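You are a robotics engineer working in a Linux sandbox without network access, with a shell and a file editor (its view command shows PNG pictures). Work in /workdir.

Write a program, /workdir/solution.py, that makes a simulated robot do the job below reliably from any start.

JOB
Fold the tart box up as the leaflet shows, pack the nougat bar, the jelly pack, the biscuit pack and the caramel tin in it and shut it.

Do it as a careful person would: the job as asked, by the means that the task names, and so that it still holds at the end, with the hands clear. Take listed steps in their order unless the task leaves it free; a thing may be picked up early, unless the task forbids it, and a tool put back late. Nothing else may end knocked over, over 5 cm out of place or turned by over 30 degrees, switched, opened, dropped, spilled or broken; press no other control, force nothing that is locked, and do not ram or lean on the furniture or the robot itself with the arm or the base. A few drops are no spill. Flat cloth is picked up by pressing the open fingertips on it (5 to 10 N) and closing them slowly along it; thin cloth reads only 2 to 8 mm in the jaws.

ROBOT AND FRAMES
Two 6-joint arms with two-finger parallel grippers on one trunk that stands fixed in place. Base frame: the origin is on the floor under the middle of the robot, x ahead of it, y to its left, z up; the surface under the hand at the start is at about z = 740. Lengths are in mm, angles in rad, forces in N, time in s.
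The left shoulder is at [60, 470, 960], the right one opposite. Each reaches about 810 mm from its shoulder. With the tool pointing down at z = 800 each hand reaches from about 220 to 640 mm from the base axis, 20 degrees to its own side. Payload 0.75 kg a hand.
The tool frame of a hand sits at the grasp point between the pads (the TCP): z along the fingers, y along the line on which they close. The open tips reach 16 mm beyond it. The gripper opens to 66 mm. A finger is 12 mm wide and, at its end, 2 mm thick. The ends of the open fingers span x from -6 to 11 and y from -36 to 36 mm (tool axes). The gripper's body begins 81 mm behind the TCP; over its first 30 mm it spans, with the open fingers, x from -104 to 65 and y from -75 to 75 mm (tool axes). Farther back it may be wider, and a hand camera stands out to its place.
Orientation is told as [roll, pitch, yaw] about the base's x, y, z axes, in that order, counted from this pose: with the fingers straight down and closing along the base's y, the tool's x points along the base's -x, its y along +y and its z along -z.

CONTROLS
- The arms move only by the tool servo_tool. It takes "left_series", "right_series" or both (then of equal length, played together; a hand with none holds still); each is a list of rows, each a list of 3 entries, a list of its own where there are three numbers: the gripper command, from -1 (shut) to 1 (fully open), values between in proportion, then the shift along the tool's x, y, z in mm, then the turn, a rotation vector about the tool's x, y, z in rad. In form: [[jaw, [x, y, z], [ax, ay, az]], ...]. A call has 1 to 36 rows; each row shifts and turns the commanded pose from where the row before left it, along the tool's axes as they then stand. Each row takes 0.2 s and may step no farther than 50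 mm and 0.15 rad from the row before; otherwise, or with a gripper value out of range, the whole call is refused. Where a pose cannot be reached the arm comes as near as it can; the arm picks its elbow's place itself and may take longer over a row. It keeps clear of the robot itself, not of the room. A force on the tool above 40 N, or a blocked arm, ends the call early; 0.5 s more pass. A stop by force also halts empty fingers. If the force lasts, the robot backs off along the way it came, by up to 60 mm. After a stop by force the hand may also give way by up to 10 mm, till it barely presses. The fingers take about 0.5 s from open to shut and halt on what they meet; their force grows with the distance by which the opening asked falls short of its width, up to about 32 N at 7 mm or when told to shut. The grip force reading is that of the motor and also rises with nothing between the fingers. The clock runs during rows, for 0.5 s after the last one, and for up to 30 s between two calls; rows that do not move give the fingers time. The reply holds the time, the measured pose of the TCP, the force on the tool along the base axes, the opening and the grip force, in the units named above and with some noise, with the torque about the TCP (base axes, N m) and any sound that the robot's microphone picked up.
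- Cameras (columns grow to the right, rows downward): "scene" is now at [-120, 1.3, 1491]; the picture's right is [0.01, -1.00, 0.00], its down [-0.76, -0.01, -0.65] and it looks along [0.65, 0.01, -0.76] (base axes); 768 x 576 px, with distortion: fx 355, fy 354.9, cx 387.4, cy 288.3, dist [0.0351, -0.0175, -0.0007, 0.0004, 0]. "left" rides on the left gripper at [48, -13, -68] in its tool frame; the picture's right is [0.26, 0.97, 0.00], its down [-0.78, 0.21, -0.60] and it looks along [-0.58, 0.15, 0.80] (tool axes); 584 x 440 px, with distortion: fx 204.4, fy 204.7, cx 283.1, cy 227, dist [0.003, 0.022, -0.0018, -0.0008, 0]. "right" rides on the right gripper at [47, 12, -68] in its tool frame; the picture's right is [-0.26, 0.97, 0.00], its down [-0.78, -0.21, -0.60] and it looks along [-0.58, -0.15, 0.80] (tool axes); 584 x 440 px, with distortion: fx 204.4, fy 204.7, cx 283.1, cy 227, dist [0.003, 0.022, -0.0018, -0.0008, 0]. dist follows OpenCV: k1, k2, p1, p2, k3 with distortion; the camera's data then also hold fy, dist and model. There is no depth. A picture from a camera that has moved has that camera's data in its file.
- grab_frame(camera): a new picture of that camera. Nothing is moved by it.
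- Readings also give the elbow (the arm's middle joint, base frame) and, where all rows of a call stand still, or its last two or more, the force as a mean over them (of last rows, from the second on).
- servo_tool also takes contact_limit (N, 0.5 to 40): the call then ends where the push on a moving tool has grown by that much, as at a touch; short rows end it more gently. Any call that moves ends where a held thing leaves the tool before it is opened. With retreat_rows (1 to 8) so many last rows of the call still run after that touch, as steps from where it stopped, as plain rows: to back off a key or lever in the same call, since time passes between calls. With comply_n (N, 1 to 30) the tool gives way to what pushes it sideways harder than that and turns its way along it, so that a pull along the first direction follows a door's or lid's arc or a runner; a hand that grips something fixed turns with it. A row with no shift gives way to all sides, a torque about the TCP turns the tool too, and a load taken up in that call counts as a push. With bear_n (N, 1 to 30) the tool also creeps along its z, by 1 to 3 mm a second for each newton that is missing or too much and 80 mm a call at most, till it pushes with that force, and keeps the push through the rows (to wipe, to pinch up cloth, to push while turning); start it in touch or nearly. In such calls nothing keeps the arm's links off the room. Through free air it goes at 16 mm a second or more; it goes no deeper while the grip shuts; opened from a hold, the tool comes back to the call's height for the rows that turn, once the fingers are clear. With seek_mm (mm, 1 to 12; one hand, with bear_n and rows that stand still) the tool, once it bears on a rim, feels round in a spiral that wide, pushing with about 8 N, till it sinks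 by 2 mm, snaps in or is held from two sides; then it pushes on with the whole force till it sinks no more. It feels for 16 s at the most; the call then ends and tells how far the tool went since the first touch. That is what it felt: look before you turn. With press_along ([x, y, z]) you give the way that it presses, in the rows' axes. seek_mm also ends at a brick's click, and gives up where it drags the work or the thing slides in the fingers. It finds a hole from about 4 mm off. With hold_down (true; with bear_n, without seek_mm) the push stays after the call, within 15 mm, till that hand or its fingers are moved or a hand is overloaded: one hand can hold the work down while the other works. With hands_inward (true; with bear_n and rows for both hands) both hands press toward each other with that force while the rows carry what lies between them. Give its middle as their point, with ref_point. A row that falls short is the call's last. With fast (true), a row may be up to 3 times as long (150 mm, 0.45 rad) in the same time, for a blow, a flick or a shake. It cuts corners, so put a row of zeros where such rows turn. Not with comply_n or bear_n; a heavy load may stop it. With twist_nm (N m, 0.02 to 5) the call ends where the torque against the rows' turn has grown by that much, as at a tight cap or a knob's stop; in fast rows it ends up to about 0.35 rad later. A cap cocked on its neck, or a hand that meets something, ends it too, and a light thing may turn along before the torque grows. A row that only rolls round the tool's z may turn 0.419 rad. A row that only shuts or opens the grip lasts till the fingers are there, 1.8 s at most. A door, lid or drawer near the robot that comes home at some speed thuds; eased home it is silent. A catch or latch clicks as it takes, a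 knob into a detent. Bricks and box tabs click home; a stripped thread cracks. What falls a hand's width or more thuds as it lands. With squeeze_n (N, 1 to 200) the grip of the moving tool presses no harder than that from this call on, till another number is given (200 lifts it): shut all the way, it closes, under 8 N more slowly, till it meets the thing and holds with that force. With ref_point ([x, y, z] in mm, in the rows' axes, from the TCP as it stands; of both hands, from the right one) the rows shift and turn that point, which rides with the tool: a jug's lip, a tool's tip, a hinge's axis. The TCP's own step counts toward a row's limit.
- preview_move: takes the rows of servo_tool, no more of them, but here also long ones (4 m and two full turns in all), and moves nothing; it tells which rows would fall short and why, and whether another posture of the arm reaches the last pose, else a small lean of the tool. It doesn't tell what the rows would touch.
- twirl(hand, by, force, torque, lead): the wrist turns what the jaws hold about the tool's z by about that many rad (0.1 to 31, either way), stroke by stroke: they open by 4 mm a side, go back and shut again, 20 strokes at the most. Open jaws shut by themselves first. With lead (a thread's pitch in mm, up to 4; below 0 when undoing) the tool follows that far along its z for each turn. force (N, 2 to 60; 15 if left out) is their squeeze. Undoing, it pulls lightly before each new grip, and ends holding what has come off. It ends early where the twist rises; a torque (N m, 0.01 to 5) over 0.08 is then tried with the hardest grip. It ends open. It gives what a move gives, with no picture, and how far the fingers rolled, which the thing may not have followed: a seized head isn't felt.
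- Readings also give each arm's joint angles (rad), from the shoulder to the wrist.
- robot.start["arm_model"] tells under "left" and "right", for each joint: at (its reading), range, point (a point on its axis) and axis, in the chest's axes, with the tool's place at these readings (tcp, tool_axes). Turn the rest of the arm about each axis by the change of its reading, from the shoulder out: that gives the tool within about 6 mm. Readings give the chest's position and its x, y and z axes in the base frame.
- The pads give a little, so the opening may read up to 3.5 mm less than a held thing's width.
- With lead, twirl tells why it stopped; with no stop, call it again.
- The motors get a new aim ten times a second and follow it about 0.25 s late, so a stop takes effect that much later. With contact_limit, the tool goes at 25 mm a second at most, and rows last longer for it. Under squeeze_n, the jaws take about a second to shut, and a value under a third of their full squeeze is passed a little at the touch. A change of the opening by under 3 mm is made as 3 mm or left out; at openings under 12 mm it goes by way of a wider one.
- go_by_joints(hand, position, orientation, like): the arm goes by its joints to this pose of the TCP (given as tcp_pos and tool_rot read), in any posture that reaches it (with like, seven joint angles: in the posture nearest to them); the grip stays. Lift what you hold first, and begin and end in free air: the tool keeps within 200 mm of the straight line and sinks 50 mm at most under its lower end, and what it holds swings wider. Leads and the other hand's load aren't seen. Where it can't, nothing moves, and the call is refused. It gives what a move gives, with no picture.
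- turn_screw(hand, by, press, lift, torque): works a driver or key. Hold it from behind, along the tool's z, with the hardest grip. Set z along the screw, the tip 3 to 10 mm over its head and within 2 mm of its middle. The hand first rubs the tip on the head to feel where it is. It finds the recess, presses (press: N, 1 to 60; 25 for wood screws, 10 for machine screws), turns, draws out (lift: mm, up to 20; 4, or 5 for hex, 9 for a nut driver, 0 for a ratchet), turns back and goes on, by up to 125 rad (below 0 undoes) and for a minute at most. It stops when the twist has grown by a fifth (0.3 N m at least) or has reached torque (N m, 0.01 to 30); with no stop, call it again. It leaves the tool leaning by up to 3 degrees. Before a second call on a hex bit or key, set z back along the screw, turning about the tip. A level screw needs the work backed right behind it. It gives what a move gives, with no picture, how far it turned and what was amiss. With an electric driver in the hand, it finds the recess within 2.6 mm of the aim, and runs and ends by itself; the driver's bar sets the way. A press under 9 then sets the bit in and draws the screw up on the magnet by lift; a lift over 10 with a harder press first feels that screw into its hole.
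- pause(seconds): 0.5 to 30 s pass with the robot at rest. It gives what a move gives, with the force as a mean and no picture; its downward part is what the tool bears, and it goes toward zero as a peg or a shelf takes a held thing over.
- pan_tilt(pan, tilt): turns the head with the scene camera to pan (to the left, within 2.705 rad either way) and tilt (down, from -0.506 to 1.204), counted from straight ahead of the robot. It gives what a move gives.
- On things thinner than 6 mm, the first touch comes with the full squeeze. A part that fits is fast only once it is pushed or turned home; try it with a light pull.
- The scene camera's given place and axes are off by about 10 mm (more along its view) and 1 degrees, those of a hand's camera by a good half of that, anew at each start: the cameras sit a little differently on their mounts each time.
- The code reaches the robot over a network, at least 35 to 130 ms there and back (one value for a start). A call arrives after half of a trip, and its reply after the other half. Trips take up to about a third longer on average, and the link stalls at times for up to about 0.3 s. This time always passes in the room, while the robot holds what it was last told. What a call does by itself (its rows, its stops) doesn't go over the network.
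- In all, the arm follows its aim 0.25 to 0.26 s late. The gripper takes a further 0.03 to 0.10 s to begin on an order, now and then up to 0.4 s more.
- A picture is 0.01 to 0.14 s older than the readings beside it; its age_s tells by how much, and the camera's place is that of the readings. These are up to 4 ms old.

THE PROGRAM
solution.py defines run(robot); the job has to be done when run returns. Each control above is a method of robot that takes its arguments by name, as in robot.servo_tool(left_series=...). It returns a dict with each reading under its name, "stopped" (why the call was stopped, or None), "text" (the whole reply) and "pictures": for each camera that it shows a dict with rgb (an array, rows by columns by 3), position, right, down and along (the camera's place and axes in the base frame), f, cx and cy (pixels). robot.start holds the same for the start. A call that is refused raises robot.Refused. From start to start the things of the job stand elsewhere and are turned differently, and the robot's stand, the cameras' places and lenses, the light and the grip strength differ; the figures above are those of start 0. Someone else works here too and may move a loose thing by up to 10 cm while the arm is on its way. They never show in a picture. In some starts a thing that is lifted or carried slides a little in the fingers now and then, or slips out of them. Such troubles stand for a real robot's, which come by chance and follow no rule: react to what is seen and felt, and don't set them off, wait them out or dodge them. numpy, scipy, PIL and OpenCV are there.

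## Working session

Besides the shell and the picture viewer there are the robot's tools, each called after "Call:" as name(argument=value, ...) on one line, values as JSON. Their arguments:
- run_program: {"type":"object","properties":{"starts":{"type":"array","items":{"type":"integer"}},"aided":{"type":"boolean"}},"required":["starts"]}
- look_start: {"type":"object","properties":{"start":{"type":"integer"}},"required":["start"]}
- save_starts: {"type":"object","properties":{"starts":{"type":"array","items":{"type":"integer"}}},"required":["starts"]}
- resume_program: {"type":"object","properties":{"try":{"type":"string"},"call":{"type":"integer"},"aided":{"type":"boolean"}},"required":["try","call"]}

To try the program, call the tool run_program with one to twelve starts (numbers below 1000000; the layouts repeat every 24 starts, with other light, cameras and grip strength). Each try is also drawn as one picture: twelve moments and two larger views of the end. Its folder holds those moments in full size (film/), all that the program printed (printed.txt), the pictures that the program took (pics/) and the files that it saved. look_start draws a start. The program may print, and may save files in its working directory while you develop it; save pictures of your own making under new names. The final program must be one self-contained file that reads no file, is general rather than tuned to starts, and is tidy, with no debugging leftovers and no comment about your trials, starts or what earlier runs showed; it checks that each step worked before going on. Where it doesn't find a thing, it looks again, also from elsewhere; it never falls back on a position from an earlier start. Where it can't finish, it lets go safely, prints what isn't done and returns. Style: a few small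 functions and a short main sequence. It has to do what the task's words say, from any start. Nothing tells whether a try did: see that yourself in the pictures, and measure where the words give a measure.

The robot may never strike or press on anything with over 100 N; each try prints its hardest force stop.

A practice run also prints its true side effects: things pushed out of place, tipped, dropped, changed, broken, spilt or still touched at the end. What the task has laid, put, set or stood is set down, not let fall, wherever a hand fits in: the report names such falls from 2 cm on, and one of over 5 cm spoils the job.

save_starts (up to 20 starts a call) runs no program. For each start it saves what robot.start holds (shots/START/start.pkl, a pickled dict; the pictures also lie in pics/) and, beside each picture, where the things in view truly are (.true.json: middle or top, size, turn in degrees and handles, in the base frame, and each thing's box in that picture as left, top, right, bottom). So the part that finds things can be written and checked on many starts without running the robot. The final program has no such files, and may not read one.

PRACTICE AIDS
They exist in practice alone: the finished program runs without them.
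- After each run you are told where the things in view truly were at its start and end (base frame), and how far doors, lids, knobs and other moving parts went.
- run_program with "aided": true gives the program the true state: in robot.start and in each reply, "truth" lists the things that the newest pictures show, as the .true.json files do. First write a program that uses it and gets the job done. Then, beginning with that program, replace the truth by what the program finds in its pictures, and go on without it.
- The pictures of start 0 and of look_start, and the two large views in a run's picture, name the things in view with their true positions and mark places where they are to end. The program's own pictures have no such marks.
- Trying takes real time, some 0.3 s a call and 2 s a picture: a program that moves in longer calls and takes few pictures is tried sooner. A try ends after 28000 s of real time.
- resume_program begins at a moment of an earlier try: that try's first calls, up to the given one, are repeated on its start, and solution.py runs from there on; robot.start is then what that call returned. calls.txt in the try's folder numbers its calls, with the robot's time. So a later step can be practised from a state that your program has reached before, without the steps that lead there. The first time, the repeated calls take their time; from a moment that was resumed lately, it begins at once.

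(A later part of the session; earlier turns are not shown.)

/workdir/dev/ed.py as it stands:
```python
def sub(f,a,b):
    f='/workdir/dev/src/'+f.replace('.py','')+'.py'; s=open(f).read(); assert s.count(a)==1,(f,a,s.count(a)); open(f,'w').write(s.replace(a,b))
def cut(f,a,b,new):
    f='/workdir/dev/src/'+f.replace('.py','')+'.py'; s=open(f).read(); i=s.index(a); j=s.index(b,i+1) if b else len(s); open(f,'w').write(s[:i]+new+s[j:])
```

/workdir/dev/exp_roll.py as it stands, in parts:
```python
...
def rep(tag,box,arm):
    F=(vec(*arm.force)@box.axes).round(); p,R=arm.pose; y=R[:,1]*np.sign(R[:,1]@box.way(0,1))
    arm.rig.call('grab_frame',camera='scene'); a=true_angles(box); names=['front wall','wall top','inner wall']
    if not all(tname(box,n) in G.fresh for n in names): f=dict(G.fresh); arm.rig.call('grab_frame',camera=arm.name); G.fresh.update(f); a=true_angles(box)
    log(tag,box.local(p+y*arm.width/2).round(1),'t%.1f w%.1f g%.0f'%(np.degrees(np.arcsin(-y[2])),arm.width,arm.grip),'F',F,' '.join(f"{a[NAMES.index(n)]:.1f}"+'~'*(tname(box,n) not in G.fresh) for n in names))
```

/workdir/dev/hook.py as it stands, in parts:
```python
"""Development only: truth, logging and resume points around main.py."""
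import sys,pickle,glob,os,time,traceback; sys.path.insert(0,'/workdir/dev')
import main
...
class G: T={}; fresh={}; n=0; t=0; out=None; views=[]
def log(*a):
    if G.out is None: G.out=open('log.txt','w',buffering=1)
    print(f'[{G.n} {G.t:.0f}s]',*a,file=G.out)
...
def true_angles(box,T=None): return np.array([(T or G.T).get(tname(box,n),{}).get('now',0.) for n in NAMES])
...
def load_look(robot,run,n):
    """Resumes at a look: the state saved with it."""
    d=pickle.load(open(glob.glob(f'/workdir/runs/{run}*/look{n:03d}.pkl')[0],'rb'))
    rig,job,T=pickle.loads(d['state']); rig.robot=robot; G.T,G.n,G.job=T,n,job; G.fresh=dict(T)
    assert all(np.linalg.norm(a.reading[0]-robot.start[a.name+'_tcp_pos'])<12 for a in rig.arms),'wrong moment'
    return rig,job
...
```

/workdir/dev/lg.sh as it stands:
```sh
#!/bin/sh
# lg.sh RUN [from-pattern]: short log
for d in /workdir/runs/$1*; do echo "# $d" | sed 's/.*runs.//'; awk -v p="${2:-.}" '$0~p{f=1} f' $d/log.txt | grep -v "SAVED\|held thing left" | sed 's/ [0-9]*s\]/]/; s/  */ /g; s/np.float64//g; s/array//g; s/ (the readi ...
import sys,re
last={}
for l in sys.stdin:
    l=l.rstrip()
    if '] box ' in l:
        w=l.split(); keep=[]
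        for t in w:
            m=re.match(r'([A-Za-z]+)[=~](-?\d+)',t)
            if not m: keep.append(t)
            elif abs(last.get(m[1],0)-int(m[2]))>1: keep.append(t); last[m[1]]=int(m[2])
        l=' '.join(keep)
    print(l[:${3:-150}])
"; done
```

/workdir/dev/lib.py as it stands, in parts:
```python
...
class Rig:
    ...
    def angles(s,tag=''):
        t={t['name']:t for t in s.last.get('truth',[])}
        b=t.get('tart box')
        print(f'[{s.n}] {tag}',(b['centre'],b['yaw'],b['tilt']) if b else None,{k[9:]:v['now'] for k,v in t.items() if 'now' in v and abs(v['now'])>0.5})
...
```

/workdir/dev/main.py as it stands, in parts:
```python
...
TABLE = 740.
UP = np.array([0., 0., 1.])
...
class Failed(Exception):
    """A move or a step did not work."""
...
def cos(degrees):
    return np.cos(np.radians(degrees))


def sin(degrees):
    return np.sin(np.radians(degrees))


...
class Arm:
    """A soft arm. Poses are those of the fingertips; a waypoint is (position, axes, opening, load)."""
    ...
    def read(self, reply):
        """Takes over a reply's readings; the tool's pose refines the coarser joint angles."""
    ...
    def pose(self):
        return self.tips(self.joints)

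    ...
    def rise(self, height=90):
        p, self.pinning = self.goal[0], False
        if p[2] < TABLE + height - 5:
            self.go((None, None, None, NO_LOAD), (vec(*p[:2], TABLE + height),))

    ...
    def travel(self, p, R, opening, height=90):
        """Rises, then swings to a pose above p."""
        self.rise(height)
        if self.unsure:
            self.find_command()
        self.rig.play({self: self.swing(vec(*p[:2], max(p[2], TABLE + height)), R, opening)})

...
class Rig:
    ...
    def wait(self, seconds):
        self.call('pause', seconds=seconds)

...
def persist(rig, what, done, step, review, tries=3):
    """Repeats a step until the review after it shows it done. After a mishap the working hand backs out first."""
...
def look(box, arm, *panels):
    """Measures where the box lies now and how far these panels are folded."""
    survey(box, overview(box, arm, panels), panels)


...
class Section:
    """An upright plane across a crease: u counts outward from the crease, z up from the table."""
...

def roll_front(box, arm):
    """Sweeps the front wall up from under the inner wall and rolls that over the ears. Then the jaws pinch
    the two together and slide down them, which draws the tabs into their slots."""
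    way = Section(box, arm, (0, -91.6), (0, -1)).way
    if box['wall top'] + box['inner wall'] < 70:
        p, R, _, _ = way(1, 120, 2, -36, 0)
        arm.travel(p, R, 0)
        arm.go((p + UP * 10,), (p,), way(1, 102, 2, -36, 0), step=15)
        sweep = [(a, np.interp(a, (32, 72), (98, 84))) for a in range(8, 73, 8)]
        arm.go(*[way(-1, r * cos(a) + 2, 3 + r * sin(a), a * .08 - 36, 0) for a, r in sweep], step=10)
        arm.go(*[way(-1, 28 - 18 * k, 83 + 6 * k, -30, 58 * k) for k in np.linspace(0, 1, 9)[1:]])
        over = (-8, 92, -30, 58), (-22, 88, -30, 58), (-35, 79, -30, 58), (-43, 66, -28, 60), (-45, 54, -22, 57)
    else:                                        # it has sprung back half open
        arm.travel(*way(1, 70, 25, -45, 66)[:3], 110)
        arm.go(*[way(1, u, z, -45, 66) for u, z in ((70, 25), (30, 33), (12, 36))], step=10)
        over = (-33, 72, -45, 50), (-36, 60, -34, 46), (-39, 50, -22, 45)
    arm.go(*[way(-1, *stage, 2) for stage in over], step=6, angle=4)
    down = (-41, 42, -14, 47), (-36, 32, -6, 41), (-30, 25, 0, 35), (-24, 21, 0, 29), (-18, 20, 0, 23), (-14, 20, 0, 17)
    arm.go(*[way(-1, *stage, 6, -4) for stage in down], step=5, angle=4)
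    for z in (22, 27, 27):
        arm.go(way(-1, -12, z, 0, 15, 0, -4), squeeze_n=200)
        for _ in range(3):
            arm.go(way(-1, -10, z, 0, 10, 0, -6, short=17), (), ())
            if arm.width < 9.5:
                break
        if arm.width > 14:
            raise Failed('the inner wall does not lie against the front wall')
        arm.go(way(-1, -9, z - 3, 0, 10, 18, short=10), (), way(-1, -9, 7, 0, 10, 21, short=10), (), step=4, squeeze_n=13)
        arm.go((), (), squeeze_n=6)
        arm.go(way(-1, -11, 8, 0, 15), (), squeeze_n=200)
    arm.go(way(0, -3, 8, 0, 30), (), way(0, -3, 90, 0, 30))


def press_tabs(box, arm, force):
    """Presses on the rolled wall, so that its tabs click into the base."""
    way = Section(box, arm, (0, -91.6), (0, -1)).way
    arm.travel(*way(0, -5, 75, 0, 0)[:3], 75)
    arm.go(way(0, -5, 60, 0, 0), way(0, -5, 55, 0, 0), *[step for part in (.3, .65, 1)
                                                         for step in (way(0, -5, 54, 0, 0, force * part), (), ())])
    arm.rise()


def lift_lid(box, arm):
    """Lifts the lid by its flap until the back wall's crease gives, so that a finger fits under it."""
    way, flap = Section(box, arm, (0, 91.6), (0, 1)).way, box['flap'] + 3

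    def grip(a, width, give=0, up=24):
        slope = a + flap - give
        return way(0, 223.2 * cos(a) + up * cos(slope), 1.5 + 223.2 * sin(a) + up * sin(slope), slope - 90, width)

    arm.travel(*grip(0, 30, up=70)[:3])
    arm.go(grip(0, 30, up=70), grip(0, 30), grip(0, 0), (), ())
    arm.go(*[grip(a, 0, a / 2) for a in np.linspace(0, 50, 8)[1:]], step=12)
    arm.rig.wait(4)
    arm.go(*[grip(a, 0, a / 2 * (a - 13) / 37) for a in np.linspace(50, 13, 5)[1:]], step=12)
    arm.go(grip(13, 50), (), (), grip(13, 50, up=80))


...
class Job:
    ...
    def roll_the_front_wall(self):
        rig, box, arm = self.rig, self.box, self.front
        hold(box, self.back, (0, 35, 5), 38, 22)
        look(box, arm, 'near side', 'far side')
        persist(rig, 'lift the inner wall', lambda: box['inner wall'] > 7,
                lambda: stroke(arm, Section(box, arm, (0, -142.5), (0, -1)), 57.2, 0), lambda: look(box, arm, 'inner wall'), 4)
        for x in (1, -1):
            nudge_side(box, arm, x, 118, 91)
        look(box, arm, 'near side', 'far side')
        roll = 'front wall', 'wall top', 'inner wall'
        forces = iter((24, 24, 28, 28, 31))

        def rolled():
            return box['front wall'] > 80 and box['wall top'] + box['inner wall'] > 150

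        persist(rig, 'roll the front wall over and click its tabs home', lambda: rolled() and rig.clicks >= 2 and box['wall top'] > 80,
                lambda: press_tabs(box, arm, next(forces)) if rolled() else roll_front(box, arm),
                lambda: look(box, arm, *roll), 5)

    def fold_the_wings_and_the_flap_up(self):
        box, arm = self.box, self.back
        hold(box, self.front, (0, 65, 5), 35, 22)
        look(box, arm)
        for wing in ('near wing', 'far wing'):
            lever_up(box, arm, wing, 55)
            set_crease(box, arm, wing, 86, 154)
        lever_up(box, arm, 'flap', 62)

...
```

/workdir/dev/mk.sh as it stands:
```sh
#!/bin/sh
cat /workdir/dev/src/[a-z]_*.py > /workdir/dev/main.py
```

Call:
resume_program(try="105_start7", call=340, aided=true)

```text
start 7: the program ran to its end; ended at 677 s after 34 calls; force stops 0; side effects: tart box front is still touched; tart box inner is still touched; picture: runs/112_start7/film.png
truly, at the start (base frame, mm): tart box middle [447.0, -69.0, 741.0], turned 164.0 degrees; nougat bar middle [514.0, 347.0, 749.0], turned -58.0 degrees; tart box inside top [446.0, -70.0, 743.0], turned 164.0 degrees; jelly pack middle [620.0, 321.0, 749.0], turned -109.0 degrees; biscuit pack middle [566.0, -494.0, 749.0], turned -79.0 degrees; caramel tin middle [367.0, -515.0, 749.0], turned 131.0 degrees; tart box right front ear middle [372.0, 76.0, 741.0], turned to -0.0 degrees (shut 90.0, open 0.0); tart box right side middle [339.0, -37.0, 741.0], turned to -0.0 degrees (shut 90.0, open 0.0); tart box front wall middle [480.0, 44.0, 741.0], turned to -0.0 degrees (shut 90.0, open 0.0); tart box wall top middle [488.0, 72.0, 741.0], turned to -0.0 degrees (shut 90.0, open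 0.0); tart box inner wall middle [496.0, 99.0, 741.0], turned to -0.0 degrees (shut 90.0, open 0.0); tart box back wall middle [414.0, -181.0, 741.0], turned to -0.0 degrees (shut 90.0, open 0.0); tart box lid middle [383.0, -289.0, 741.0], turned to 0.0 degrees (shut 90.0, open 0.0); tart box right back ear middle [307.0, -149.0, 741.0], turned to 0.0 degrees (shut 90.0, open 0.0); tart box right lid wing middle [284.0, -263.0, 741.0], turned to 0.0 degrees (shut 90.0, open 0.0); tart box left back ear middle [522.0, -212.0, 741.0], turned to 0.0 degrees (shut 90.0, open 0.0)
truly, at the end (base frame, mm): tart box middle [396.0, 87.0, 741.0], turned -176.0 degrees; nougat bar middle [493.0, 371.0, 749.0], turned -56.0 degrees; tart box inside top [396.0, 85.0, 743.0], turned -176.0 degrees; jelly pack middle [488.0, 508.0, 749.0], turned -89.0 degrees; biscuit pack middle [486.0, -519.0, 749.0], turned -82.0 degrees; caramel tin middle [367.0, -515.0, 749.0], turned 131.0 degrees; tart box inner wall middle [390.0, 172.0, 770.0], turned to 113.4 degrees (shut 90.0, open 0.0); tart box front wall middle [389.0, 178.0, 767.0], turned to 90.4 degrees (shut 90.0, open 0.0); tart box wall top middle [389.0, 175.0, 794.0], turned to 66.5 degrees (shut 90.0, open 0.0); tart box right front ear middle [332.0, 171.0, 768.0], turned to 89.9 degrees (shut 90.0, open 0.0); tart box left back ear middle [461.0, 5.0, 768.0], turned to 92.0 degrees (shut 90.0, open 0.0); tart box back wall middle [405.0, -30.0, 742.0], turned to -0.0 degrees (shut 90.0, open 0.0); tart box right back ear middle [345.0, -6.0, 767.0], turned to 89.3 degrees (shut 90.0, open 0.0); tart box left side middle [483.0, 94.0, 767.0], turned to 88.5 degrees (shut 90.0, open 0.0); tart box right side middle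 [309.0, 80.0, 767.0], turned to 89.0 degrees (shut 90.0, open 0.0); tart box lid middle [414.0, -142.0, 741.0], turned to 0.0 degrees (shut 90.0, open 0.0)
truly, parts that move: tart box right front ear turns from 90 (shut) to 0 (open) degrees: -0 at the start, -0 to 89.9 on the way, 89.9 at the end; tart box right side turns from 90 (shut) to 0 (open) degrees: -0 at the start, -0 to 89.1 on the way, 89 at the end; tart box front wall turns from 90 (shut) to 0 (open) degrees: -0 at the start, -0 to 90.4 on the way, 90.4 at the end; tart box wall top turns from 90 (shut) to 0 (open) degrees: -0 at the start, -0 to 66.6 on the way, 66.5 at the end; tart box inner wall turns from 90 (shut) to 0 (open) degrees: -0 at the start, -0 to 113.7 on the way, 113.4 at the end; tart box back wall turns from 90 (shut) to 0 (open) degrees: -0 at the start, -0 to -0 on the way, -0 at the end; tart box lid turns from 90 (shut) to 0 (open) degrees: 0 at the start, 0 to 0 on the way, 0 at the end; tart box right back ear turns from 90 (shut) to 0 (open) degrees: 0 at the start, 0 to 89.5 on the way, 89.3 at the end
```

```bash
cd /workdir; cat runs/112_start7/log.txt | cut -c1-160 | sed 's/ [0-9]*s\]/]/; s/  */ /g'
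```

```text
[345] [ -1.3 -61.9 39.1] t-11.3 w39.9 g1 F [-6. -5. 4.] 82.4 47.9 80.6
[347] [ -1.1 -65.5 38.1] t-3.9 w31.8 g3 F [-5. -2. 3.] 83.9 44.0 89.5
[348] !! ['stopped in row 1 (left hand): the held thing left the tool; the commanded pose is now the measured one']
[350] [ -0.3 -73.1 37. ] t0.5 w24.9 g1 F [ 3. 6. -0.] 86.3 52.1 91.4
[352] [ -1.5 -80. 29.6] t0.7 w19.3 g1 F [2. 3. 6.] 88.3 60.9 98.9
[354] [ -1.8 -82.2 24.7] t0.6 w16.7 g2 F [2. 4. 6.] 89.0 62.9 103.9
[356] [ -2.2 -85.8 20.3] t0.9 w12.3 g2 F [2. 3. 6.] 89.7 65.4 109.7
[358] [ -1.5 -88.1 14.9] t1.2 w9.5 g4 F [-7. -8. 6.] 90.1 66.6 113.2
[358] pinch
[360] [ -0.2 -88.3 14.6] t1.0 w8.1 g31 F [ 4. 2. -4.] 90.3 66.4 113.5
[362] [ -1.6 -88.5 14.5] t0.5 w8.1 g31 F [9. 8. 6.] 90.2 66.2 113.7
[364] wait [ -2. -88.7 14.6] t0.6 w8.1 g31 F [9. 7. 7.] 90.2 66.2 113.7
[366] wait [ -2.7 -89. 14.6] t0.6 w8.1 g31 F [8. 6. 5.] 90.2 66.2 113.7
[368] wait [ -3. -89.1 14.7] t0.6 w8.1 g31 F [7. 4. 5.] 90.2 66.2 113.7
[370] [ -2.6 -88.7 14.3] t0.6 w8.2 g32 F [-13. -15. 30.] 90.4 66.2 113.7
[372] wait [ -2.2 -88.4 14.1] t0.7 w8.2 g31 F [-12. -15. 30.] 90.4 66.4 113.5
[374] wait [ -2. -88.1 14.1] t0.7 w8.2 g31 F [-11. -14. 31.] 90.4 66.5 113.5
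```

```bash
cd /workdir; cat > solution.py <<'E'
import sys; sys.path.insert(0,'/workdir/dev')
from exp_roll import *
main.survey=truth_survey
def run(robot):
    rig,job=load_look(robot,'105_start7',326); box=job.box; arm=job.front; box.angles[:]=true_angles(box)
    way = Section(box, arm, (0, -91.6), (0, -1)).way
    def go(*a,**k): arm.go(*a,**k); rep('',box,arm)
    p, R, _, _ = way(1, 120, 2, -36, 0)
    arm.travel(p, R, 0)
    arm.go((p + UP * 10,), (p,), way(1, 102, 2, -36, 0), step=15)
    sweep = [(a, np.interp(a, (32, 72), (98, 84))) for a in range(8, 73, 8)]
    arm.go(*[way(-1, r * cos(a) + 2, 3 + r * sin(a), a * .08 - 36, 0) for a, r in sweep], step=10)
    arm.go(*[way(-1, 28 - 18 * k, 83 + 6 * k, -30, 58 * k) for k in np.linspace(0, 1, 9)[1:]])
    for stage in (-8,92,-30,58,2),(-20,84,-30,54,2),(-25,72,-28,50,3),(-23,62,-24,44,5),(-19,54,-18,36,8),(-16,46,-10,28,12):
        go(way(-1,*stage),step=5,angle=4)
    rig.wait(4); rep('wait',box,arm)
    for stage in (-19,38,-4,26),(-20,33,0,25),(-17,29,0,21),(-14, 25, 0, 17), (-12, 21, 0, 13), (-10, 17, 0, 9):
        go(way(-1, *stage, 5, -2), step=5, angle=4)
    log('pinch'); go(way(-1, -10, 17, 0, 10, 5, -2, short=17), ())
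    go(way(-1, -9, 14, 0, 10, 18, short=10), (), way(-1, -9, 7, 0, 10, 21, short=10), (), step=4, squeeze_n=13)
    arm.go((), (), squeeze_n=6)
    go(way(0, -3, 8, 0, 30), (), (), way(0, -3, 90, 0, 30), squeeze_n=200)
E
python3 -c "import solution"
```

```text
(no output)
```

Call:
resume_program(try="105_start7", call=326, aided=true)

```text
start 7: the program ran to its end; ended at 649 s after 37 calls; force stops 0; side effects: tart box is still touched; tart box left back ear is still touched; picture: runs/113_start7/film.png
truly, at the start (base frame, mm): tart box middle [447.0, -69.0, 741.0], turned 164.0 degrees; nougat bar middle [514.0, 347.0, 749.0], turned -58.0 degrees; tart box inside top [446.0, -70.0, 743.0], turned 164.0 degrees; jelly pack middle [620.0, 321.0, 749.0], turned -109.0 degrees; biscuit pack middle [566.0, -494.0, 749.0], turned -79.0 degrees; caramel tin middle [367.0, -515.0, 749.0], turned 131.0 degrees; tart box right front ear middle [372.0, 76.0, 741.0], turned to -0.0 degrees (shut 90.0, open 0.0); tart box right side middle [339.0, -37.0, 741.0], turned to -0.0 degrees (shut 90.0, open 0.0); tart box front wall middle [480.0, 44.0, 741.0], turned to -0.0 degrees (shut 90.0, open 0.0); tart box wall top middle [488.0, 72.0, 741.0], turned to -0.0 degrees (shut 90.0, open 0.0); tart box inner wall middle [496.0, 99.0, 741.0], turned to -0.0 degrees (shut 90.0, open 0.0); tart box back wall middle [414.0, -181.0, 741.0], turned to -0.0 degrees (shut 90.0, open 0.0); tart box lid middle [383.0, -289.0, 741.0], turned to 0.0 degrees (shut 90.0, open 0.0); tart box right back ear middle [307.0, -149.0, 741.0], turned to 0.0 degrees (shut 90.0, open 0.0); tart box right lid wing middle [284.0, -263.0, 741.0], turned to 0.0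 degrees (shut 90.0, open 0.0); tart box left back ear middle [522.0, -212.0, 741.0], turned to 0.0 degrees (shut 90.0, open 0.0)
truly, at the end (base frame, mm): tart box middle [396.0, 82.0, 741.0], turned -175.0 degrees; nougat bar middle [493.0, 371.0, 749.0], turned -56.0 degrees; tart box inside top [397.0, 80.0, 743.0], turned -175.0 degrees; jelly pack middle [488.0, 508.0, 749.0], turned -89.0 degrees; biscuit pack middle [486.0, -519.0, 749.0], turned -82.0 degrees; caramel tin middle [367.0, -515.0, 749.0], turned 131.0 degrees; tart box inner wall middle [388.0, 183.0, 803.0], turned to 38.1 degrees (shut 90.0, open 0.0); tart box left back ear middle [461.0, 0.0, 767.0], turned to 93.7 degrees (shut 90.0, open 0.0); tart box wall top middle [386.0, 204.0, 784.0], turned to 54.3 degrees (shut 90.0, open 0.0); tart box right back ear middle [345.0, -11.0, 767.0], turned to 89.5 degrees (shut 90.0, open 0.0); tart box back wall middle [406.0, -35.0, 741.0], turned to 0.0 degrees (shut 90.0, open 0.0); tart box front wall middle [388.0, 189.0, 761.0], turned to 50.4 degrees (shut 90.0, open 0.0); tart box left side middle [483.0, 89.0, 767.0], turned to 89.6 degrees (shut 90.0, open 0.0); tart box left front ear middle [446.0, 175.0, 767.0], turned to 89.1 degrees (shut 90.0, open 0.0); tart box right front ear middle [332.0, 165.0, 767.0], turned to 88.7 degrees (shut 90.0, open 0.0); tart box right side middle [310.0, 74.0, 767.0], turned to 89.1 degrees (shut 90.0, open 0.0)
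truly, parts that move: tart box right front ear turns from 90 (shut) to 0 (open) degrees: -0 at the start, -0 to 90.1 on the way, 88.7 at the end; tart box right side turns from 90 (shut) to 0 (open) degrees: -0 at the start, -0 to 89.9 on the way, 89.1 at the end; tart box front wall turns from 90 (shut) to 0 (open) degrees: -0 at the start, -0 to 90.5 on the way, 50.4 at the end; tart box wall top turns from 90 (shut) to 0 (open) degrees: -0 at the start, -1.3 to 96.1 on the way, 54.3 at the end; tart box inner wall turns from 90 (shut) to 0 (open) degrees: -0 at the start, -0 to 67.3 on the way, 38.1 at the end; tart box back wall turns from 90 (shut) to 0 (open) degrees: -0 at the start, -0 to -0 on the way, 0 at the end; tart box lid turns from 90 (shut) to 0 (open) degrees: 0 at the start, 0 to 0 on the way, 0 at the end; tart box right back ear turns from 90 (shut) to 0 (open) degrees: 0 at the start, 0 to 89.5 on the way, 89.5 at the end
```

```bash
cd /workdir; cat runs/113_start7/log.txt | cut -c1-160 | sed 's/ [0-9]*s\]/]/; s/  */ /g'
```

```text
[332] [ -1.8 -84.3 91.5] t-30.1 w57.8 g0 F [-6. -6. 3.] 87.4 6.4 16.1
[334] [ -0.6 -72.7 85. ] t-30.1 w53.6 g0 F [-6. -8. 4.] 90.5 12.8 22.4
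[336] [ -0.4 -64.4 76.4] t-28.6 w49.9 g1 F [-6. -4. 7.] 90.5 28.2 26.3
[338] [ -0.2 -65.6 66.6] t-24.8 w44.5 g2 F [-3. -3. 8.] 89.8 43.0 26.2
[340] [ -0.3 -73.4 54. ] t-18.1 w35.9 g1 F [-3. -4. 7.] 78.3 78.7 25.2
[342] [ -0.1 -71.5 52.7] t-11.1 w28.9 g4 F [-4. -3. 16.] 80.6 78.0 28.2
[344] wait [ 0.1 -71.8 50.6] t-10.7 w28.6 g2 F [-2. -1. 14.] 80.6 78.0 33.3
[346] [ 0. -68.2 48.1] t-5.1 w27.6 g7 F [-7. -5. 16.] 85.4 72.9 42.1
[348] [ -0.8 -70.5 33.7] t-0.3 w25.9 g1 F [-5. -3. 4.] 88.3 92.9 54.0
[350] [ 0.3 -71.5 30.1] t-0.4 w21.5 g2 F [-1. 2. 6.] 88.6 95.5 56.4
[352] [ 0.8 -74.9 28.5] t-0.6 w17.7 g12 F [ 4. 8. 13.] 88.8 96.1 63.6
[354] [ 0.7 -74.9 28. ] t-0.6 w17.3 g18 F [-8. -5. 17.] 88.8 95.0 65.3
[356] [ 0.8 -75. 28. ] t-0.6 w17.0 g33 F [-11. -9. 23.] 88.9 94.1 66.4
[356] pinch
[358] [ 0.9 -75.3 27.9] t-0.9 w16.9 g33 F [-4. -1. 24.] 88.8 93.9 66.8
[360] [ 1.5 -72.8 21.5] t-1.5 w19.5 g13 F [-1. 2. 31.] 88.8 93.8 67.0
[363] [ -1.2 -74. 91.6] t-0.4 w29.6 g0 F [-0. 0. -6.] 50.4 54.3 38.1
```

```bash
cd /workdir; python3 - <<'E'
s=open('solution.py').read()
i=s.index('    for stage in (-8,92'); j=s.index("    log('pinch')")
s=s[:i]+'''    arm.go(*[way(-1,*stage) for stage in ((-8,92,-30,58,2),(-20,84,-30,54,2),(-25,72,-28,48,3),(-23,62,-24,33,4))],step=5,angle=4)
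    for stage in (-20,54,-18,27,6),(-20,46,-10,25,7),(-23,38,-4,28,6):
        go(way(-1,*stage),step=5,angle=4)
    rig.wait(6); rep('wait',box,arm)
    for stage in (-31,29,0,36,4),(-36,20,0,41,3),(-27,16,0,32,1,-2),(-18, 17, 0, 23,0,-3), (-13, 17, 0, 16,2,-3), (-10, 13, 0, 9,5,-3):
        go(way(-1, *stage), step=5, angle=4)
'''+s[j:].replace('-10, 17, 0, 10, 5, -2','-10, 14, 0, 10, 2, -3').replace('-9, 14, 0, 10, 18','-9, 12, 0, 10, 18')
open('solution.py','w').write(s)
E
python3 -c "import solution"
```

```text
(no output)
```

Call:
resume_program(try="105_start7", call=326, aided=true)

```text
start 7: the program ran to its end; ended at 650 s after 33 calls; force stops 0; side effects: tart box is still touched; picture: runs/114_start7/film.png
truly, at the start (base frame, mm): tart box middle [447.0, -69.0, 741.0], turned 164.0 degrees; nougat bar middle [514.0, 347.0, 749.0], turned -58.0 degrees; tart box inside top [446.0, -70.0, 743.0], turned 164.0 degrees; jelly pack middle [620.0, 321.0, 749.0], turned -109.0 degrees; biscuit pack middle [566.0, -494.0, 749.0], turned -79.0 degrees; caramel tin middle [367.0, -515.0, 749.0], turned 131.0 degrees; tart box right front ear middle [372.0, 76.0, 741.0], turned to -0.0 degrees (shut 90.0, open 0.0); tart box right side middle [339.0, -37.0, 741.0], turned to -0.0 degrees (shut 90.0, open 0.0); tart box front wall middle [480.0, 44.0, 741.0], turned to -0.0 degrees (shut 90.0, open 0.0); tart box wall top middle [488.0, 72.0, 741.0], turned to -0.0 degrees (shut 90.0, open 0.0); tart box inner wall middle [496.0, 99.0, 741.0], turned to -0.0 degrees (shut 90.0, open 0.0); tart box back wall middle [414.0, -181.0, 741.0], turned to -0.0 degrees (shut 90.0, open 0.0); tart box lid middle [383.0, -289.0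, 741.0], turned to 0.0 degrees (shut 90.0, open 0.0); tart box right back ear middle [307.0, -149.0, 741.0], turned to 0.0 degrees (shut 90.0, open 0.0); tart box right lid wing middle [284.0, -263.0, 741.0], turned to 0.0 degrees (shut 90.0, open 0.0); tart box left back ear middle [522.0, -212.0, 741.0], turned to 0.0 degrees (shut 90.0, open 0.0)
truly, at the end (base frame, mm): tart box middle [397.0, 82.0, 741.0], turned -175.0 degrees; nougat bar middle [493.0, 371.0, 749.0], turned -56.0 degrees; tart box inside top [398.0, 80.0, 743.0], turned -175.0 degrees; jelly pack middle [488.0, 508.0, 749.0], turned -89.0 degrees; biscuit pack middle [486.0, -519.0, 749.0], turned -82.0 degrees; caramel tin middle [367.0, -515.0, 749.0], turned 131.0 degrees; tart box wall top middle [390.0, 170.0, 793.0], turned to 74.8 degrees (shut 90.0, open 0.0); tart box left back ear middle [463.0, 0.0, 768.0], turned to 93.1 degrees (shut 90.0, open 0.0); tart box right back ear middle [346.0, -11.0, 768.0], turned to 89.5 degrees (shut 90.0, open 0.0); tart box back wall middle [407.0, -35.0, 741.0], turned to 0.0 degrees (shut 90.0, open 0.0); tart box inner wall middle [391.0, 166.0, 769.0], turned to 104.1 degrees (shut 90.0, open 0.0); tart box front wall middle [390.0, 173.0, 767.0], turned to 89.7 degrees (shut 90.0, open 0.0); tart box left side middle [484.0, 89.0, 767.0], turned to 88.6 degrees (shut 90.0, open 0.0); tart box right front ear middle [333.0, 165.0, 768.0], turned to 89.6 degrees (shut 90.0, open 0.0); tart box left front ear middle [448.0, 175.0, 768.0], turned to 89.6 degrees (shut 90.0, open 0.0); tart box right side middle [311.0, 75.0, 767.0], turned to 88.6 degrees (shut 90.0, open 0.0)
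truly, parts that move: tart box right front ear turns from 90 (shut) to 0 (open) degrees: -0 at the start, -0 to 90.1 on the way, 89.6 at the end; tart box right side turns from 90 (shut) to 0 (open) degrees: -0 at the start, -0 to 89.1 on the way, 88.6 at the end; tart box front wall turns from 90 (shut) to 0 (open) degrees: -0 at the start, -0 to 90.5 on the way, 89.7 at the end; tart box wall top turns from 90 (shut) to 0 (open) degrees: -0 at the start, -1.3 to 79.2 on the way, 74.8 at the end; tart box inner wall turns from 90 (shut) to 0 (open) degrees: -0 at the start, -0 to 108.9 on the way, 104.1 at the end; tart box back wall turns from 90 (shut) to 0 (open) degrees: -0 at the start, -0 to 0.1 on the way, 0 at the end; tart box lid turns from 90 (shut) to 0 (open) degrees: 0 at the start, 0 to 0 on the way, 0 at the end; tart box right back ear turns from 90 (shut) to 0 (open) degrees: 0 at the start, 0 to 89.5 on the way, 89.5 at the end
```

```bash
cd /workdir; cat runs/114_start7/log.txt | cut -c1-160 | sed 's/ [0-9]*s\]/]/; s/  */ /g'
```

```text
[333] [ -0.4 -67.4 60.9] t-19.1 w27.8 g2 F [-5. -4. 13.] 87.5 56.5 26.3
[335] [ -0.3 -66.6 56.7] t-11.4 w25.5 g3 F [-7. -4. 16.] 89.8 64.0 25.5
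[337] [ -0.3 -66.3 41.9] t-4.5 w28.7 g1 F [-5. -5. 9.] 90.1 76.3 51.2
[339] wait [ -0.3 -66.1 40.1] t-4.2 w28.7 g1 F [-3. -2. 8.] 89.2 78.4 51.4
[341] [ -1. -60. 31.6] t-0.3 w35.8 g0 F [-5. -5. 6.] 87.6 78.1 57.2
[343] [ -0.6 -54.5 22.4] t-0.3 w41.0 g0 F [-5. -4. 5.] 87.5 77.9 61.0
[345] [ -0.5 -65.2 16.8] t-0.1 w32.3 g1 F [3. 5. 5.] 88.2 79.2 75.7
[347] [ -1.5 -73.4 17.7] t-0.1 w23.9 g2 F [ 5. 12. -6.] 88.7 78.3 87.3
[349] [ -1.6 -76.6 18.3] t0.1 w16.5 g2 F [-8. -2. 3.] 88.9 76.9 92.3
[350] !! ['stopped in row 1 (left hand): the held thing left the tool; the commanded pose is now the measured one']
[352] [ 1.3 -81.9 14.8] t0.1 w10.5 g4 F [-4. -1. 9.] 89.9 69.5 108.9
[352] pinch
[354] [ 1.7 -83.7 14.2] t0.1 w8.3 g25 F [4. 7. 9.] 89.8 73.4 106.8
[356] [ 1.7 -83.6 13.9] t-0.3 w8.3 g25 F [ 5. 2. 30.] 89.8 74.8 105.5
[359] [ -1.2 -73.2 91.5] t-0.3 w30.4 g0 F [ 0. -0. -6.] 89.7 74.8 104.1
```

```bash
cd /workdir; python3 - <<'E'
s=open('solution.py').read()
i=s.index('    arm.go(*[way(-1,*stage) for stage in ((-8,92'); j=s.index("    rig.wait(6)")
s=s[:i]+'''    arm.go(*[way(-1,*stage) for stage in ((-8,92,-30,58,2),(-20,84,-34,56,2),(-25,72,-40,52,3),(-22,62,-44,42,3))],step=5,angle=4)
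    for stage in (-18,54,-44,33,5),(-17,46,-32,27,6),(-20,37,-14,26,6):
        go(way(-1,*stage),step=5,angle=4)
'''+s[j:].replace('-9, 12, 0, 10, 18, short=10), (), way(-1, -9, 7, 0, 10, 21','-9, 14, 0, 10, 0, short=10), (), way(-1, -9, 4, 0, 10, 21').replace('(-31,29,0,36,4)','(-30,29,-4,35,4)')
open('solution.py','w').write(s)
E
python3 -c "import solution"
```

```text
(no output)
```

Call:
resume_program(try="105_start7", call=326, aided=true)

```text
start 7: the program crashed; ended at 653 s after 33 calls; force stops 1, the hardest at 53 N; side effects: none; picture: runs/115_start7/film.png
truly, at the start (base frame, mm): tart box middle [447.0, -69.0, 741.0], turned 164.0 degrees; nougat bar middle [514.0, 347.0, 749.0], turned -58.0 degrees; tart box inside top [446.0, -70.0, 743.0], turned 164.0 degrees; jelly pack middle [620.0, 321.0, 749.0], turned -109.0 degrees; biscuit pack middle [566.0, -494.0, 749.0], turned -79.0 degrees; caramel tin middle [367.0, -515.0, 749.0], turned 131.0 degrees; tart box right front ear middle [372.0, 76.0, 741.0], turned to -0.0 degrees (shut 90.0, open 0.0); tart box right side middle [339.0, -37.0, 741.0], turned to -0.0 degrees (shut 90.0, open 0.0); tart box front wall middle [480.0, 44.0, 741.0], turned to -0.0 degrees (shut 90.0, open 0.0); tart box wall top middle [488.0, 72.0, 741.0], turned to -0.0 degrees (shut 90.0, open 0.0); tart box inner wall middle [496.0, 99.0, 741.0], turned to -0.0 degrees (shut 90.0, open 0.0); tart box back wall middle [414.0, -181.0, 741.0], turned to -0.0 degrees (shut 90.0, open 0.0); tart box lid middle [383.0, -289.0, 741.0], turned to 0.0 degrees (shut 90.0, open 0.0); tart box right back ear middle [307.0, -149.0, 741.0], turned to 0.0 degrees (shut 90.0, open 0.0);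 tart box right lid wing middle [284.0, -263.0, 741.0], turned to 0.0 degrees (shut 90.0, open 0.0); tart box left back ear middle [522.0, -212.0, 741.0], turned to 0.0 degrees (shut 90.0, open 0.0)
truly, at the end (base frame, mm): tart box middle [400.0, 83.0, 741.0], turned -176.0 degrees; nougat bar middle [493.0, 371.0, 749.0], turned -56.0 degrees; tart box inside top [400.0, 82.0, 743.0], turned -176.0 degrees; jelly pack middle [488.0, 508.0, 749.0], turned -89.0 degrees; biscuit pack middle [486.0, -519.0, 749.0], turned -82.0 degrees; caramel tin middle [367.0, -515.0, 749.0], turned 131.0 degrees; tart box front wall middle [393.0, 175.0, 767.0], turned to 89.5 degrees (shut 90.0, open 0.0); tart box inner wall middle [393.0, 168.0, 768.0], turned to 98.5 degrees (shut 90.0, open 0.0); tart box wall top middle [393.0, 172.0, 793.0], turned to 80.6 degrees (shut 90.0, open 0.0); tart box right front ear middle [336.0, 167.0, 767.0], turned to 89.6 degrees (shut 90.0, open 0.0); tart box left front ear middle [450.0, 176.0, 767.0], turned to 89.6 degrees (shut 90.0, open 0.0); tart box left back ear middle [464.0, 1.0, 767.0], turned to 92.9 degrees (shut 90.0, open 0.0); tart box right back ear middle [349.0, -9.0, 767.0], turned to 89.2 degrees (shut 90.0, open 0.0); tart box back wall middle [409.0, -34.0, 741.0], turned to -0.0 degrees (shut 90.0, open 0.0); tart box right side middle [313.0, 77.0, 767.0], turned to 89.5 degrees (shut 90.0, open 0.0); tart box left side middle [486.0, 90.0, 767.0], turned to 90.0 degrees (shut 90.0, open 0.0)
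truly, parts that move: tart box right front ear turns from 90 (shut) to 0 (open) degrees: -0 at the start, -0 to 90 on the way, 89.6 at the end; tart box right side turns from 90 (shut) to 0 (open) degrees: -0 at the start, -0 to 90 on the way, 89.5 at the end; tart box front wall turns from 90 (shut) to 0 (open) degrees: -0 at the start, -0 to 90.5 on the way, 89.5 at the end; tart box wall top turns from 90 (shut) to 0 (open) degrees: -0 at the start, -1.1 to 97.3 on the way, 80.6 at the end; tart box inner wall turns from 90 (shut) to 0 (open) degrees: -0 at the start, -0 to 109.8 on the way, 98.5 at the end; tart box back wall turns from 90 (shut) to 0 (open) degrees: -0 at the start, -0 to 0.7 on the way, -0 at the end; tart box lid turns from 90 (shut) to 0 (open) degrees: 0 at the start, 0 to 0 on the way, 0 at the end; tart box right back ear turns from 90 (shut) to 0 (open) degrees: 0 at the start, 0 to 89.5 on the way, 89.2 at the end
Traceback (most recent call last):
  File "solution.py", line 23, in run
    go(way(0, -3, 8, 0, 30), (), (), way(0, -3, 90, 0, 30), squeeze_n=200)
    ~~^^^^^^^^^^^^^^^^^^^^^^^^^^^^^^^^^^^^^^^^^^^^^^^^^^^^^^^^^^^^^^^^^^^^
  File "solution.py", line 7, in go
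    def go(*a,**k): arm.go(*a,**k); rep('',box,arm)
                    ~~~~~~^^^^^^^^
  File "/workdir/dev/hook.py", line 101, in go
    _go(s,*a,**k)
    ~~~^^^^^^^^^^
  File "/workdir/dev/main.py", line 209, in go
    self.rig.play({self: self.line(waypoints, step, angle)}, **options)
    ~~~~~~~~~~~~~^^^^^^^^^^^^^^^^^^^^^^^^^^^^^^^^^^^^^^^^^^^^^^^^^^^^^^
  File "/workdir/dev/main.py", line 303, in play
    raise Failed(reply['stopped'] or 'a pose was out of reach')
main.Failed: stopped in row 2 (left hand): the force on the tool passed its limit at 53 N (the readings are from after the stop); the commanded pose is now the measured one
```

```bash
cd /workdir; cat runs/115_start7/log.txt | cut -c1-160 | sed 's/ [0-9]*s\]/]/; s/  */ /g'
```

```text
[333] [ -1.2 -72.4 55.2] t-44.3 w33.4 g2 F [3. 2. 7.] 82.9 73.8 24.1
[334] !! ['stopped in row 3 (left hand): the held thing left the tool; the commanded pose is now the measured one']
[336] [ -0.2 -72.4 47.1] t-32.1 w27.4 g3 F [-5. -2. 11.] 89.0 89.3 30.2
[338] [ 0.5 -69.7 39. ] t-14.3 w27.1 g2 F [-5. -3. 8.] 88.9 96.5 37.4
[340] wait [ 0.4 -69.8 38.5] t-14.0 w27.0 g2 F [-3. -1. 7.] 88.8 97.2 37.4
[342] [ -0.1 -61. 28.8] t-4.0 w35.2 g2 F [-6. -5. 5.] 89.1 97.3 39.4
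[344] [ 0.2 -54.8 20.1] t-0.2 w41.4 g0 F [-7. -5. 4.] 89.0 97.2 42.0
[345] !! ['stopped in row 2 (left hand): the held thing left the tool; the commanded pose is now the measured one']
[347] [ 0.5 -66.5 14.9] t0.2 w30.7 g1 F [1. 4. 3.] 88.8 97.0 54.2
[349] [ 0.4 -77.6 14.9] t0.3 w23.6 g3 F [ 6. 8. -4.] 88.8 96.8 62.6
[351] [ 1.5 -80.3 16.7] t0.5 w20.4 g19 F [-1. -2. -4.] 88.7 88.4 74.7
[353] [ 2.5 -81.1 14.8] t0.4 w18.4 g26 F [-5. -7. 12.] 89.4 80.4 85.9
[353] pinch
[355] [ 3.4 -85.3 14.8] t0.3 w8.5 g17 F [-3. -5. 6.] 90.0 70.3 109.8
[356] !! ['heard: click, click']
[357] [ 3.1 -85.2 10.3] t-0.3 w8.8 g18 F [ 5. 3. 27.] 90.0 80.4 100.1
[359] !! ['stopped in row 2 (left hand): the force on the tool passed its limit at 53 N (the readings are from after the stop); the commanded pose is now
```

```bash
cd /workdir/dev; python3 - <<'E'
from ed import *
cut('g_moves','def roll_front(','def press_tabs(','''def roll_front(box, arm):
    """Sweeps the front wall up from under the inner wall and rolls that over the ears, resting half way so that the
    wall top stays bent. Then the jaws pinch the two walls together and push down, which draws the tabs into their slots."""
    way = Section(box, arm, (0, -91.6), (0, -1)).way

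    def follow(*stages):
        arm.go(*[way(-1, *stage) for stage in stages], step=5, angle=4)

    if box['wall top'] + box['inner wall'] < 70:
        p, R, _, _ = way(1, 120, 2, -36, 0)
        arm.travel(p, R, 0)
        arm.go((p + UP * 10,), (p,), way(1, 102, 2, -36, 0), step=15)
        sweep = [(a, np.interp(a, (32, 72), (98, 84))) for a in range(8, 73, 8)]
        arm.go(*[way(-1, r * cos(a) + 2, 3 + r * sin(a), a * .08 - 36, 0) for a, r in sweep], step=10)
        arm.go(*[way(-1, 28 - 18 * k, 83 + 6 * k, -30, 58 * k) for k in np.linspace(0, 1, 9)[1:]])
        follow((-8, 92, -30, 58, 2), (-21, 85, -34, 57, 2))
    else:                                        # it has sprung back half open
        arm.travel(*way(1, 70, 25, -45, 66)[:3], 110)
        arm.go(*[way(1, u, z, -45, 66) for u, z in ((70, 25), (30, 33), (12, 36))], step=10)
    follow((-30, 73, -40, 52, 2), (-31, 62, -42, 50, 3), (-29, 53, -38, 44, 4), (-27, 44, -26, 37, 4), (-27, 35, -12, 34, 4))
    arm.rig.wait(8)
    follow((-32, 27, -4, 38, 4), (-36, 19, 0, 41, 3), (-27, 14, 0, 32, 1, -2), (-18, 15, 0, 23, 0, -3), (-13, 16, 0, 16, 1, -3))
    for _ in range(4):
        follow((-10, 13, 0, 0, 3, -3), (-10, 13, 0, 0, 3, -3))
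        if arm.width < 9.5:
            break
    if arm.width > 14:
        raise Failed('the inner wall does not lie against the front wall')
    z = arm.pose[0][2] - TABLE
    arm.go(way(0, -4, z, 0, 0), (), way(0, -4, z - 3, 0, 0, 22), (), (), squeeze_n=14)
    arm.go(way(0, -4, z, 0, 0, 4), (), way(0, -3, z, 0, 30), (), (), way(0, -3, 90, 0, 30), squeeze_n=200)


''')
sub('g_moves',"follow((-10, 13, 0, 0, 3, -3), (-10, 13, 0, 0, 3, -3))","arm.go(way(0, -5, 13, 0, 0, 3, -3), (), ())")
E
sh mk.sh; cd ..; cat > solution.py <<'E'
import sys; sys.path.insert(0,'/workdir/dev')
from exp_roll import *
main.survey=truth_survey
def run(robot):
    rig,job=load_look(robot,'105_start7',326); box=job.box; arm=job.front; box.angles[:]=true_angles(box)
    g=Arm.go
    def go(s,*a,**k):
        g(s,*a,**k)
        if G.n>331: rep('',box,s)
    Arm.go=go
    roll_front(box,arm); press_tabs(box,arm,24)
E
python3 -c "import solution"
```

```text
(no output)
```

Call:
resume_program(try="105_start7", call=326, aided=true)

```text
start 7: the program ran to its end; ended at 652 s after 21 calls; force stops 0; side effects: tart box is still touched; tart box left back ear is still touched; picture: runs/116_start7/film.png
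truly, at the start (base frame, mm): tart box middle [447.0, -69.0, 741.0], turned 164.0 degrees; nougat bar middle [514.0, 347.0, 749.0], turned -58.0 degrees; tart box inside top [446.0, -70.0, 743.0], turned 164.0 degrees; jelly pack middle [620.0, 321.0, 749.0], turned -109.0 degrees; biscuit pack middle [566.0, -494.0, 749.0], turned -79.0 degrees; caramel tin middle [367.0, -515.0, 749.0], turned 131.0 degrees; tart box right front ear middle [372.0, 76.0, 741.0], turned to -0.0 degrees (shut 90.0, open 0.0); tart box right side middle [339.0, -37.0, 741.0], turned to -0.0 degrees (shut 90.0, open 0.0); tart box front wall middle [480.0, 44.0, 741.0], turned to -0.0 degrees (shut 90.0, open 0.0); tart box wall top middle [488.0, 72.0, 741.0], turned to -0.0 degrees (shut 90.0, open 0.0); tart box inner wall middle [496.0, 99.0, 741.0], turned to -0.0 degrees (shut 90.0, open 0.0); tart box back wall middle [414.0, -181.0, 741.0], turned to -0.0 degrees (shut 90.0, open 0.0); tart box lid middle [383.0, -289.0, 741.0], turned to 0.0 degrees (shut 90.0, open 0.0); tart box right back ear middle [307.0, -149.0, 741.0], turned to 0.0 degrees (shut 90.0, open 0.0); tart box right lid wing middle [284.0, -263.0, 741.0], turned to 0.0 degrees (shut 90.0, open 0.0); tart box left back ear middle [522.0, -212.0, 741.0], turned to 0.0 degrees (shut 90.0, open 0.0)
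truly, at the end (base frame, mm): tart box middle [397.0, 81.0, 741.0], turned -175.0 degrees; nougat bar middle [493.0, 371.0, 749.0], turned -56.0 degrees; tart box inside top [397.0, 80.0, 743.0], turned -175.0 degrees; jelly pack middle [488.0, 508.0, 749.0], turned -89.0 degrees; biscuit pack middle [486.0, -519.0, 749.0], turned -82.0 degrees; caramel tin middle [367.0, -515.0, 749.0], turned 131.0 degrees; tart box wall top middle [389.0, 170.0, 793.0], turned to 80.5 degrees (shut 90.0, open 0.0); tart box left back ear middle [462.0, 0.0, 768.0], turned to 93.2 degrees (shut 90.0, open 0.0); tart box back wall middle [406.0, -35.0, 741.0], turned to 0.0 degrees (shut 90.0, open 0.0); tart box right back ear middle [345.0, -11.0, 768.0], turned to 89.5 degrees (shut 90.0, open 0.0); tart box inner wall middle [390.0, 166.0, 768.0], turned to 98.6 degrees (shut 90.0, open 0.0); tart box front wall middle [389.0, 173.0, 767.0], turned to 89.5 degrees (shut 90.0, open 0.0); tart box left side middle [483.0, 89.0, 767.0], turned to 88.6 degrees (shut 90.0, open 0.0); tart box right front ear middle [332.0, 165.0, 768.0], turned to 89.7 degrees (shut 90.0, open 0.0); tart box left front ear middle [447.0, 174.0, 768.0], turned to 89.9 degrees (shut 90.0, open 0.0); tart box right side middle [310.0, 74.0, 767.0], turned to 88.7 degrees (shut 90.0, open 0.0)
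truly, parts that move: tart box right front ear turns from 90 (shut) to 0 (open) degrees: -0 at the start, -0 to 90.1 on the way, 89.7 at the end; tart box right side turns from 90 (shut) to 0 (open) degrees: -0 at the start, -0 to 89.1 on the way, 88.7 at the end; tart box front wall turns from 90 (shut) to 0 (open) degrees: -0 at the start, -0 to 90.5 on the way, 89.5 at the end; tart box wall top turns from 90 (shut) to 0 (open) degrees: -0 at the start, -1.1 to 81.6 on the way, 80.5 at the end; tart box inner wall turns from 90 (shut) to 0 (open) degrees: -0 at the start, -0 to 107.9 on the way, 98.6 at the end; tart box back wall turns from 90 (shut) to 0 (open) degrees: -0 at the start, -0 to -0 on the way, 0 at the end; tart box lid turns from 90 (shut) to 0 (open) degrees: 0 at the start, 0 to 0 on the way, 0 at the end; tart box right back ear turns from 90 (shut) to 0 (open) degrees: 0 at the start, 0 to 89.5 on the way, 89.5 at the end
```

```bash
cd /workdir; cat runs/116_start7/log.txt | cut -c1-160 | sed 's/ [0-9]*s\]/]/; s/  */ /g'
```

```text
[333] [ -1.1 -61.3 39.2] t-12.8 w34.5 g1 F [-4. -4. 6.] 89.7 80.4 44.3
[336] [ -0.9 -76.6 17.3] t-0.3 w15.8 g9 F [ 8. 13. -6.] 89.0 76.1 93.5
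[338] [ -1. -83.7 17.5] t-0.1 w8.2 g33 F [ 0. 4. 16.] 89.9 72.3 107.9
[340] [ -0.7 -83.3 15.6] t0.0 w8.7 g15 F [-5. -3. 22.] 89.9 74.0 106.2
[342] [ -0.1 -74. 90.6] t-0.1 w30.2 g0 F [ 1. -0. -6.] 89.7 73.5 105.3
[344] !! ['heard: click, click']
[345] [ -2. -88.1 54.2] t-0.0 w0.0 g24 F [ 6. 6. 25.] 89.5 80.5 98.6
[347] [ -1.9 -85.8 91.5] t-0.4 w0.0 g24 F [-0. -1. -5.] 89.5 80.5 98.6
```

```bash
cd /workdir/dev; python3 - <<'E'
from ed import *
sub('g_moves',"(-30, 73, -40, 52, 2), (-31, 62, -42, 50, 3), (-29, 53, -38, 44, 4), (-27, 44, -26, 37, 4), (-27, 35, -12, 34, 4)","(-28, 73, -40, 52, 2), (-28, 62, -42, 47, 3), (-26, 53, -40, 41, 4), (-24, 44, -28, 34, 4), (-25, 35, -12, 32, 4)")
cut('g_moves','def press_tabs(','def lift_lid(','''def press_tabs(box, arm, force):
    """Presses on the rolled wall's inner edge, so that its tabs click into the base."""
    way = Section(box, arm, (0, -91.6), (0, -1)).way
    arm.travel(*way(0, -6.5, 75, 0, 0)[:3], 75)
    arm.go(way(0, -6.5, 60, 0, 0), way(0, -6.5, 55, 0, 0))
    for part in (.3, .65, 1):
        arm.go(way(0, -6.5, 54, 0, 0, force * part), (), ())
    arm.rise()


''')
cut('z_main',"        roll = 'front wall'","    def fold_the_wings",'''
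        def rolled():
            return box['front wall'] > 80 and box['wall top'] + box['inner wall'] > 150

        def step():
            if not rolled():
                return roll_front(box, arm)
            forces.append(24 + 2 * len(forces))
            press_tabs(box, arm, forces[-1])

        forces = []
        persist(rig, 'roll the front wall over and click its tabs home', lambda: rolled() and forces and rig.clicks >= 2,
                step, lambda: look(box, arm, 'front wall', 'inner wall', 'wall top'), 6)

''')
E
sh mk.sh; cd ..; for s in 7 3; do sh dev/lg.sh 105_start$s "== fold_the_sides" 120 | sed -n '2,26p' | grep -E "stroke|box"; done
```

```text
[137] box 421,83 178
[146] stroke 0 p0 w58/g9 w58/g9 w58/g12 w57/g10 w55/g8
[150] box 422,82 178 ns~19
[156] stroke 19 p0 w52/g7 w45/g5
[160] box 422,82 177 ns~34
[167] stroke 34 p0 w39/g0 w17/g0 w2/g27
[171] box 422,82 178 ns~70
[179] stroke 0 p2 w59/g10 w59/g10 w58/g12 w50/g0
[183] box 415,82 180 fs~5
[192] stroke 5 p0 w60/g8 w59/g10 w57/g11 w55/g10 w48/g7
[196] box 402,82 -176 fs~19
[202] stroke 19 p0 w43/g6 w43/g4
[206] box 396,82 -175 fs~30
[213] stroke 30 p0 w38/g0 w19/g0 w2/g33
[217] box 397,81 -175 fs~70
[224] box 397,81 -175
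[237] box 397,81 -175 ns=89 nfe=-18 nbe=-18
[249] box 397,81 -175 fs=94 ffe=-38 fbe=-38
[258] box 397,81 -175 ns=74 fs=82 ffe=-36
[151] box 423,-88 1
[160] stroke 0 p0 w59/g8 w58/g10 w58/g12 w57/g10 w55/g8
[164] box 424,-87 1 ns~19
[170] stroke 19 p0 w54/g10 w47/g6
[174] box 424,-87 1 ns~27
[180] stroke 27 p0 w50/g9 w32/g0
[184] box 425,-87 1 ns~51
[191] stroke 51 p0 w22/g0 w8/g13 w2/g34
[195] box 425,-87 1 ns~76
[204] stroke 0 p0 w58/g9 w58/g10 w57/g12 w57/g10 w54/g7
[208] box 424,-87 1 fs~18
[214] stroke 18 p0 w51/g5 w44/g7
[218] box 422,-86 1 fs~32
[225] stroke 32 p0 w44/g5 w27/g0 w2/g33
[229] box 425,-86 1 fs~70
[236] box 424,-84 1
[252] box 424,-84 2 ns=88 nfe=-14 nbe=-14
[264] box 424,-84 1 fs=95 ffe=-42 fbe=-42
[273] box 426,-82 3 ns=75 fs=83 ffe=-40
```

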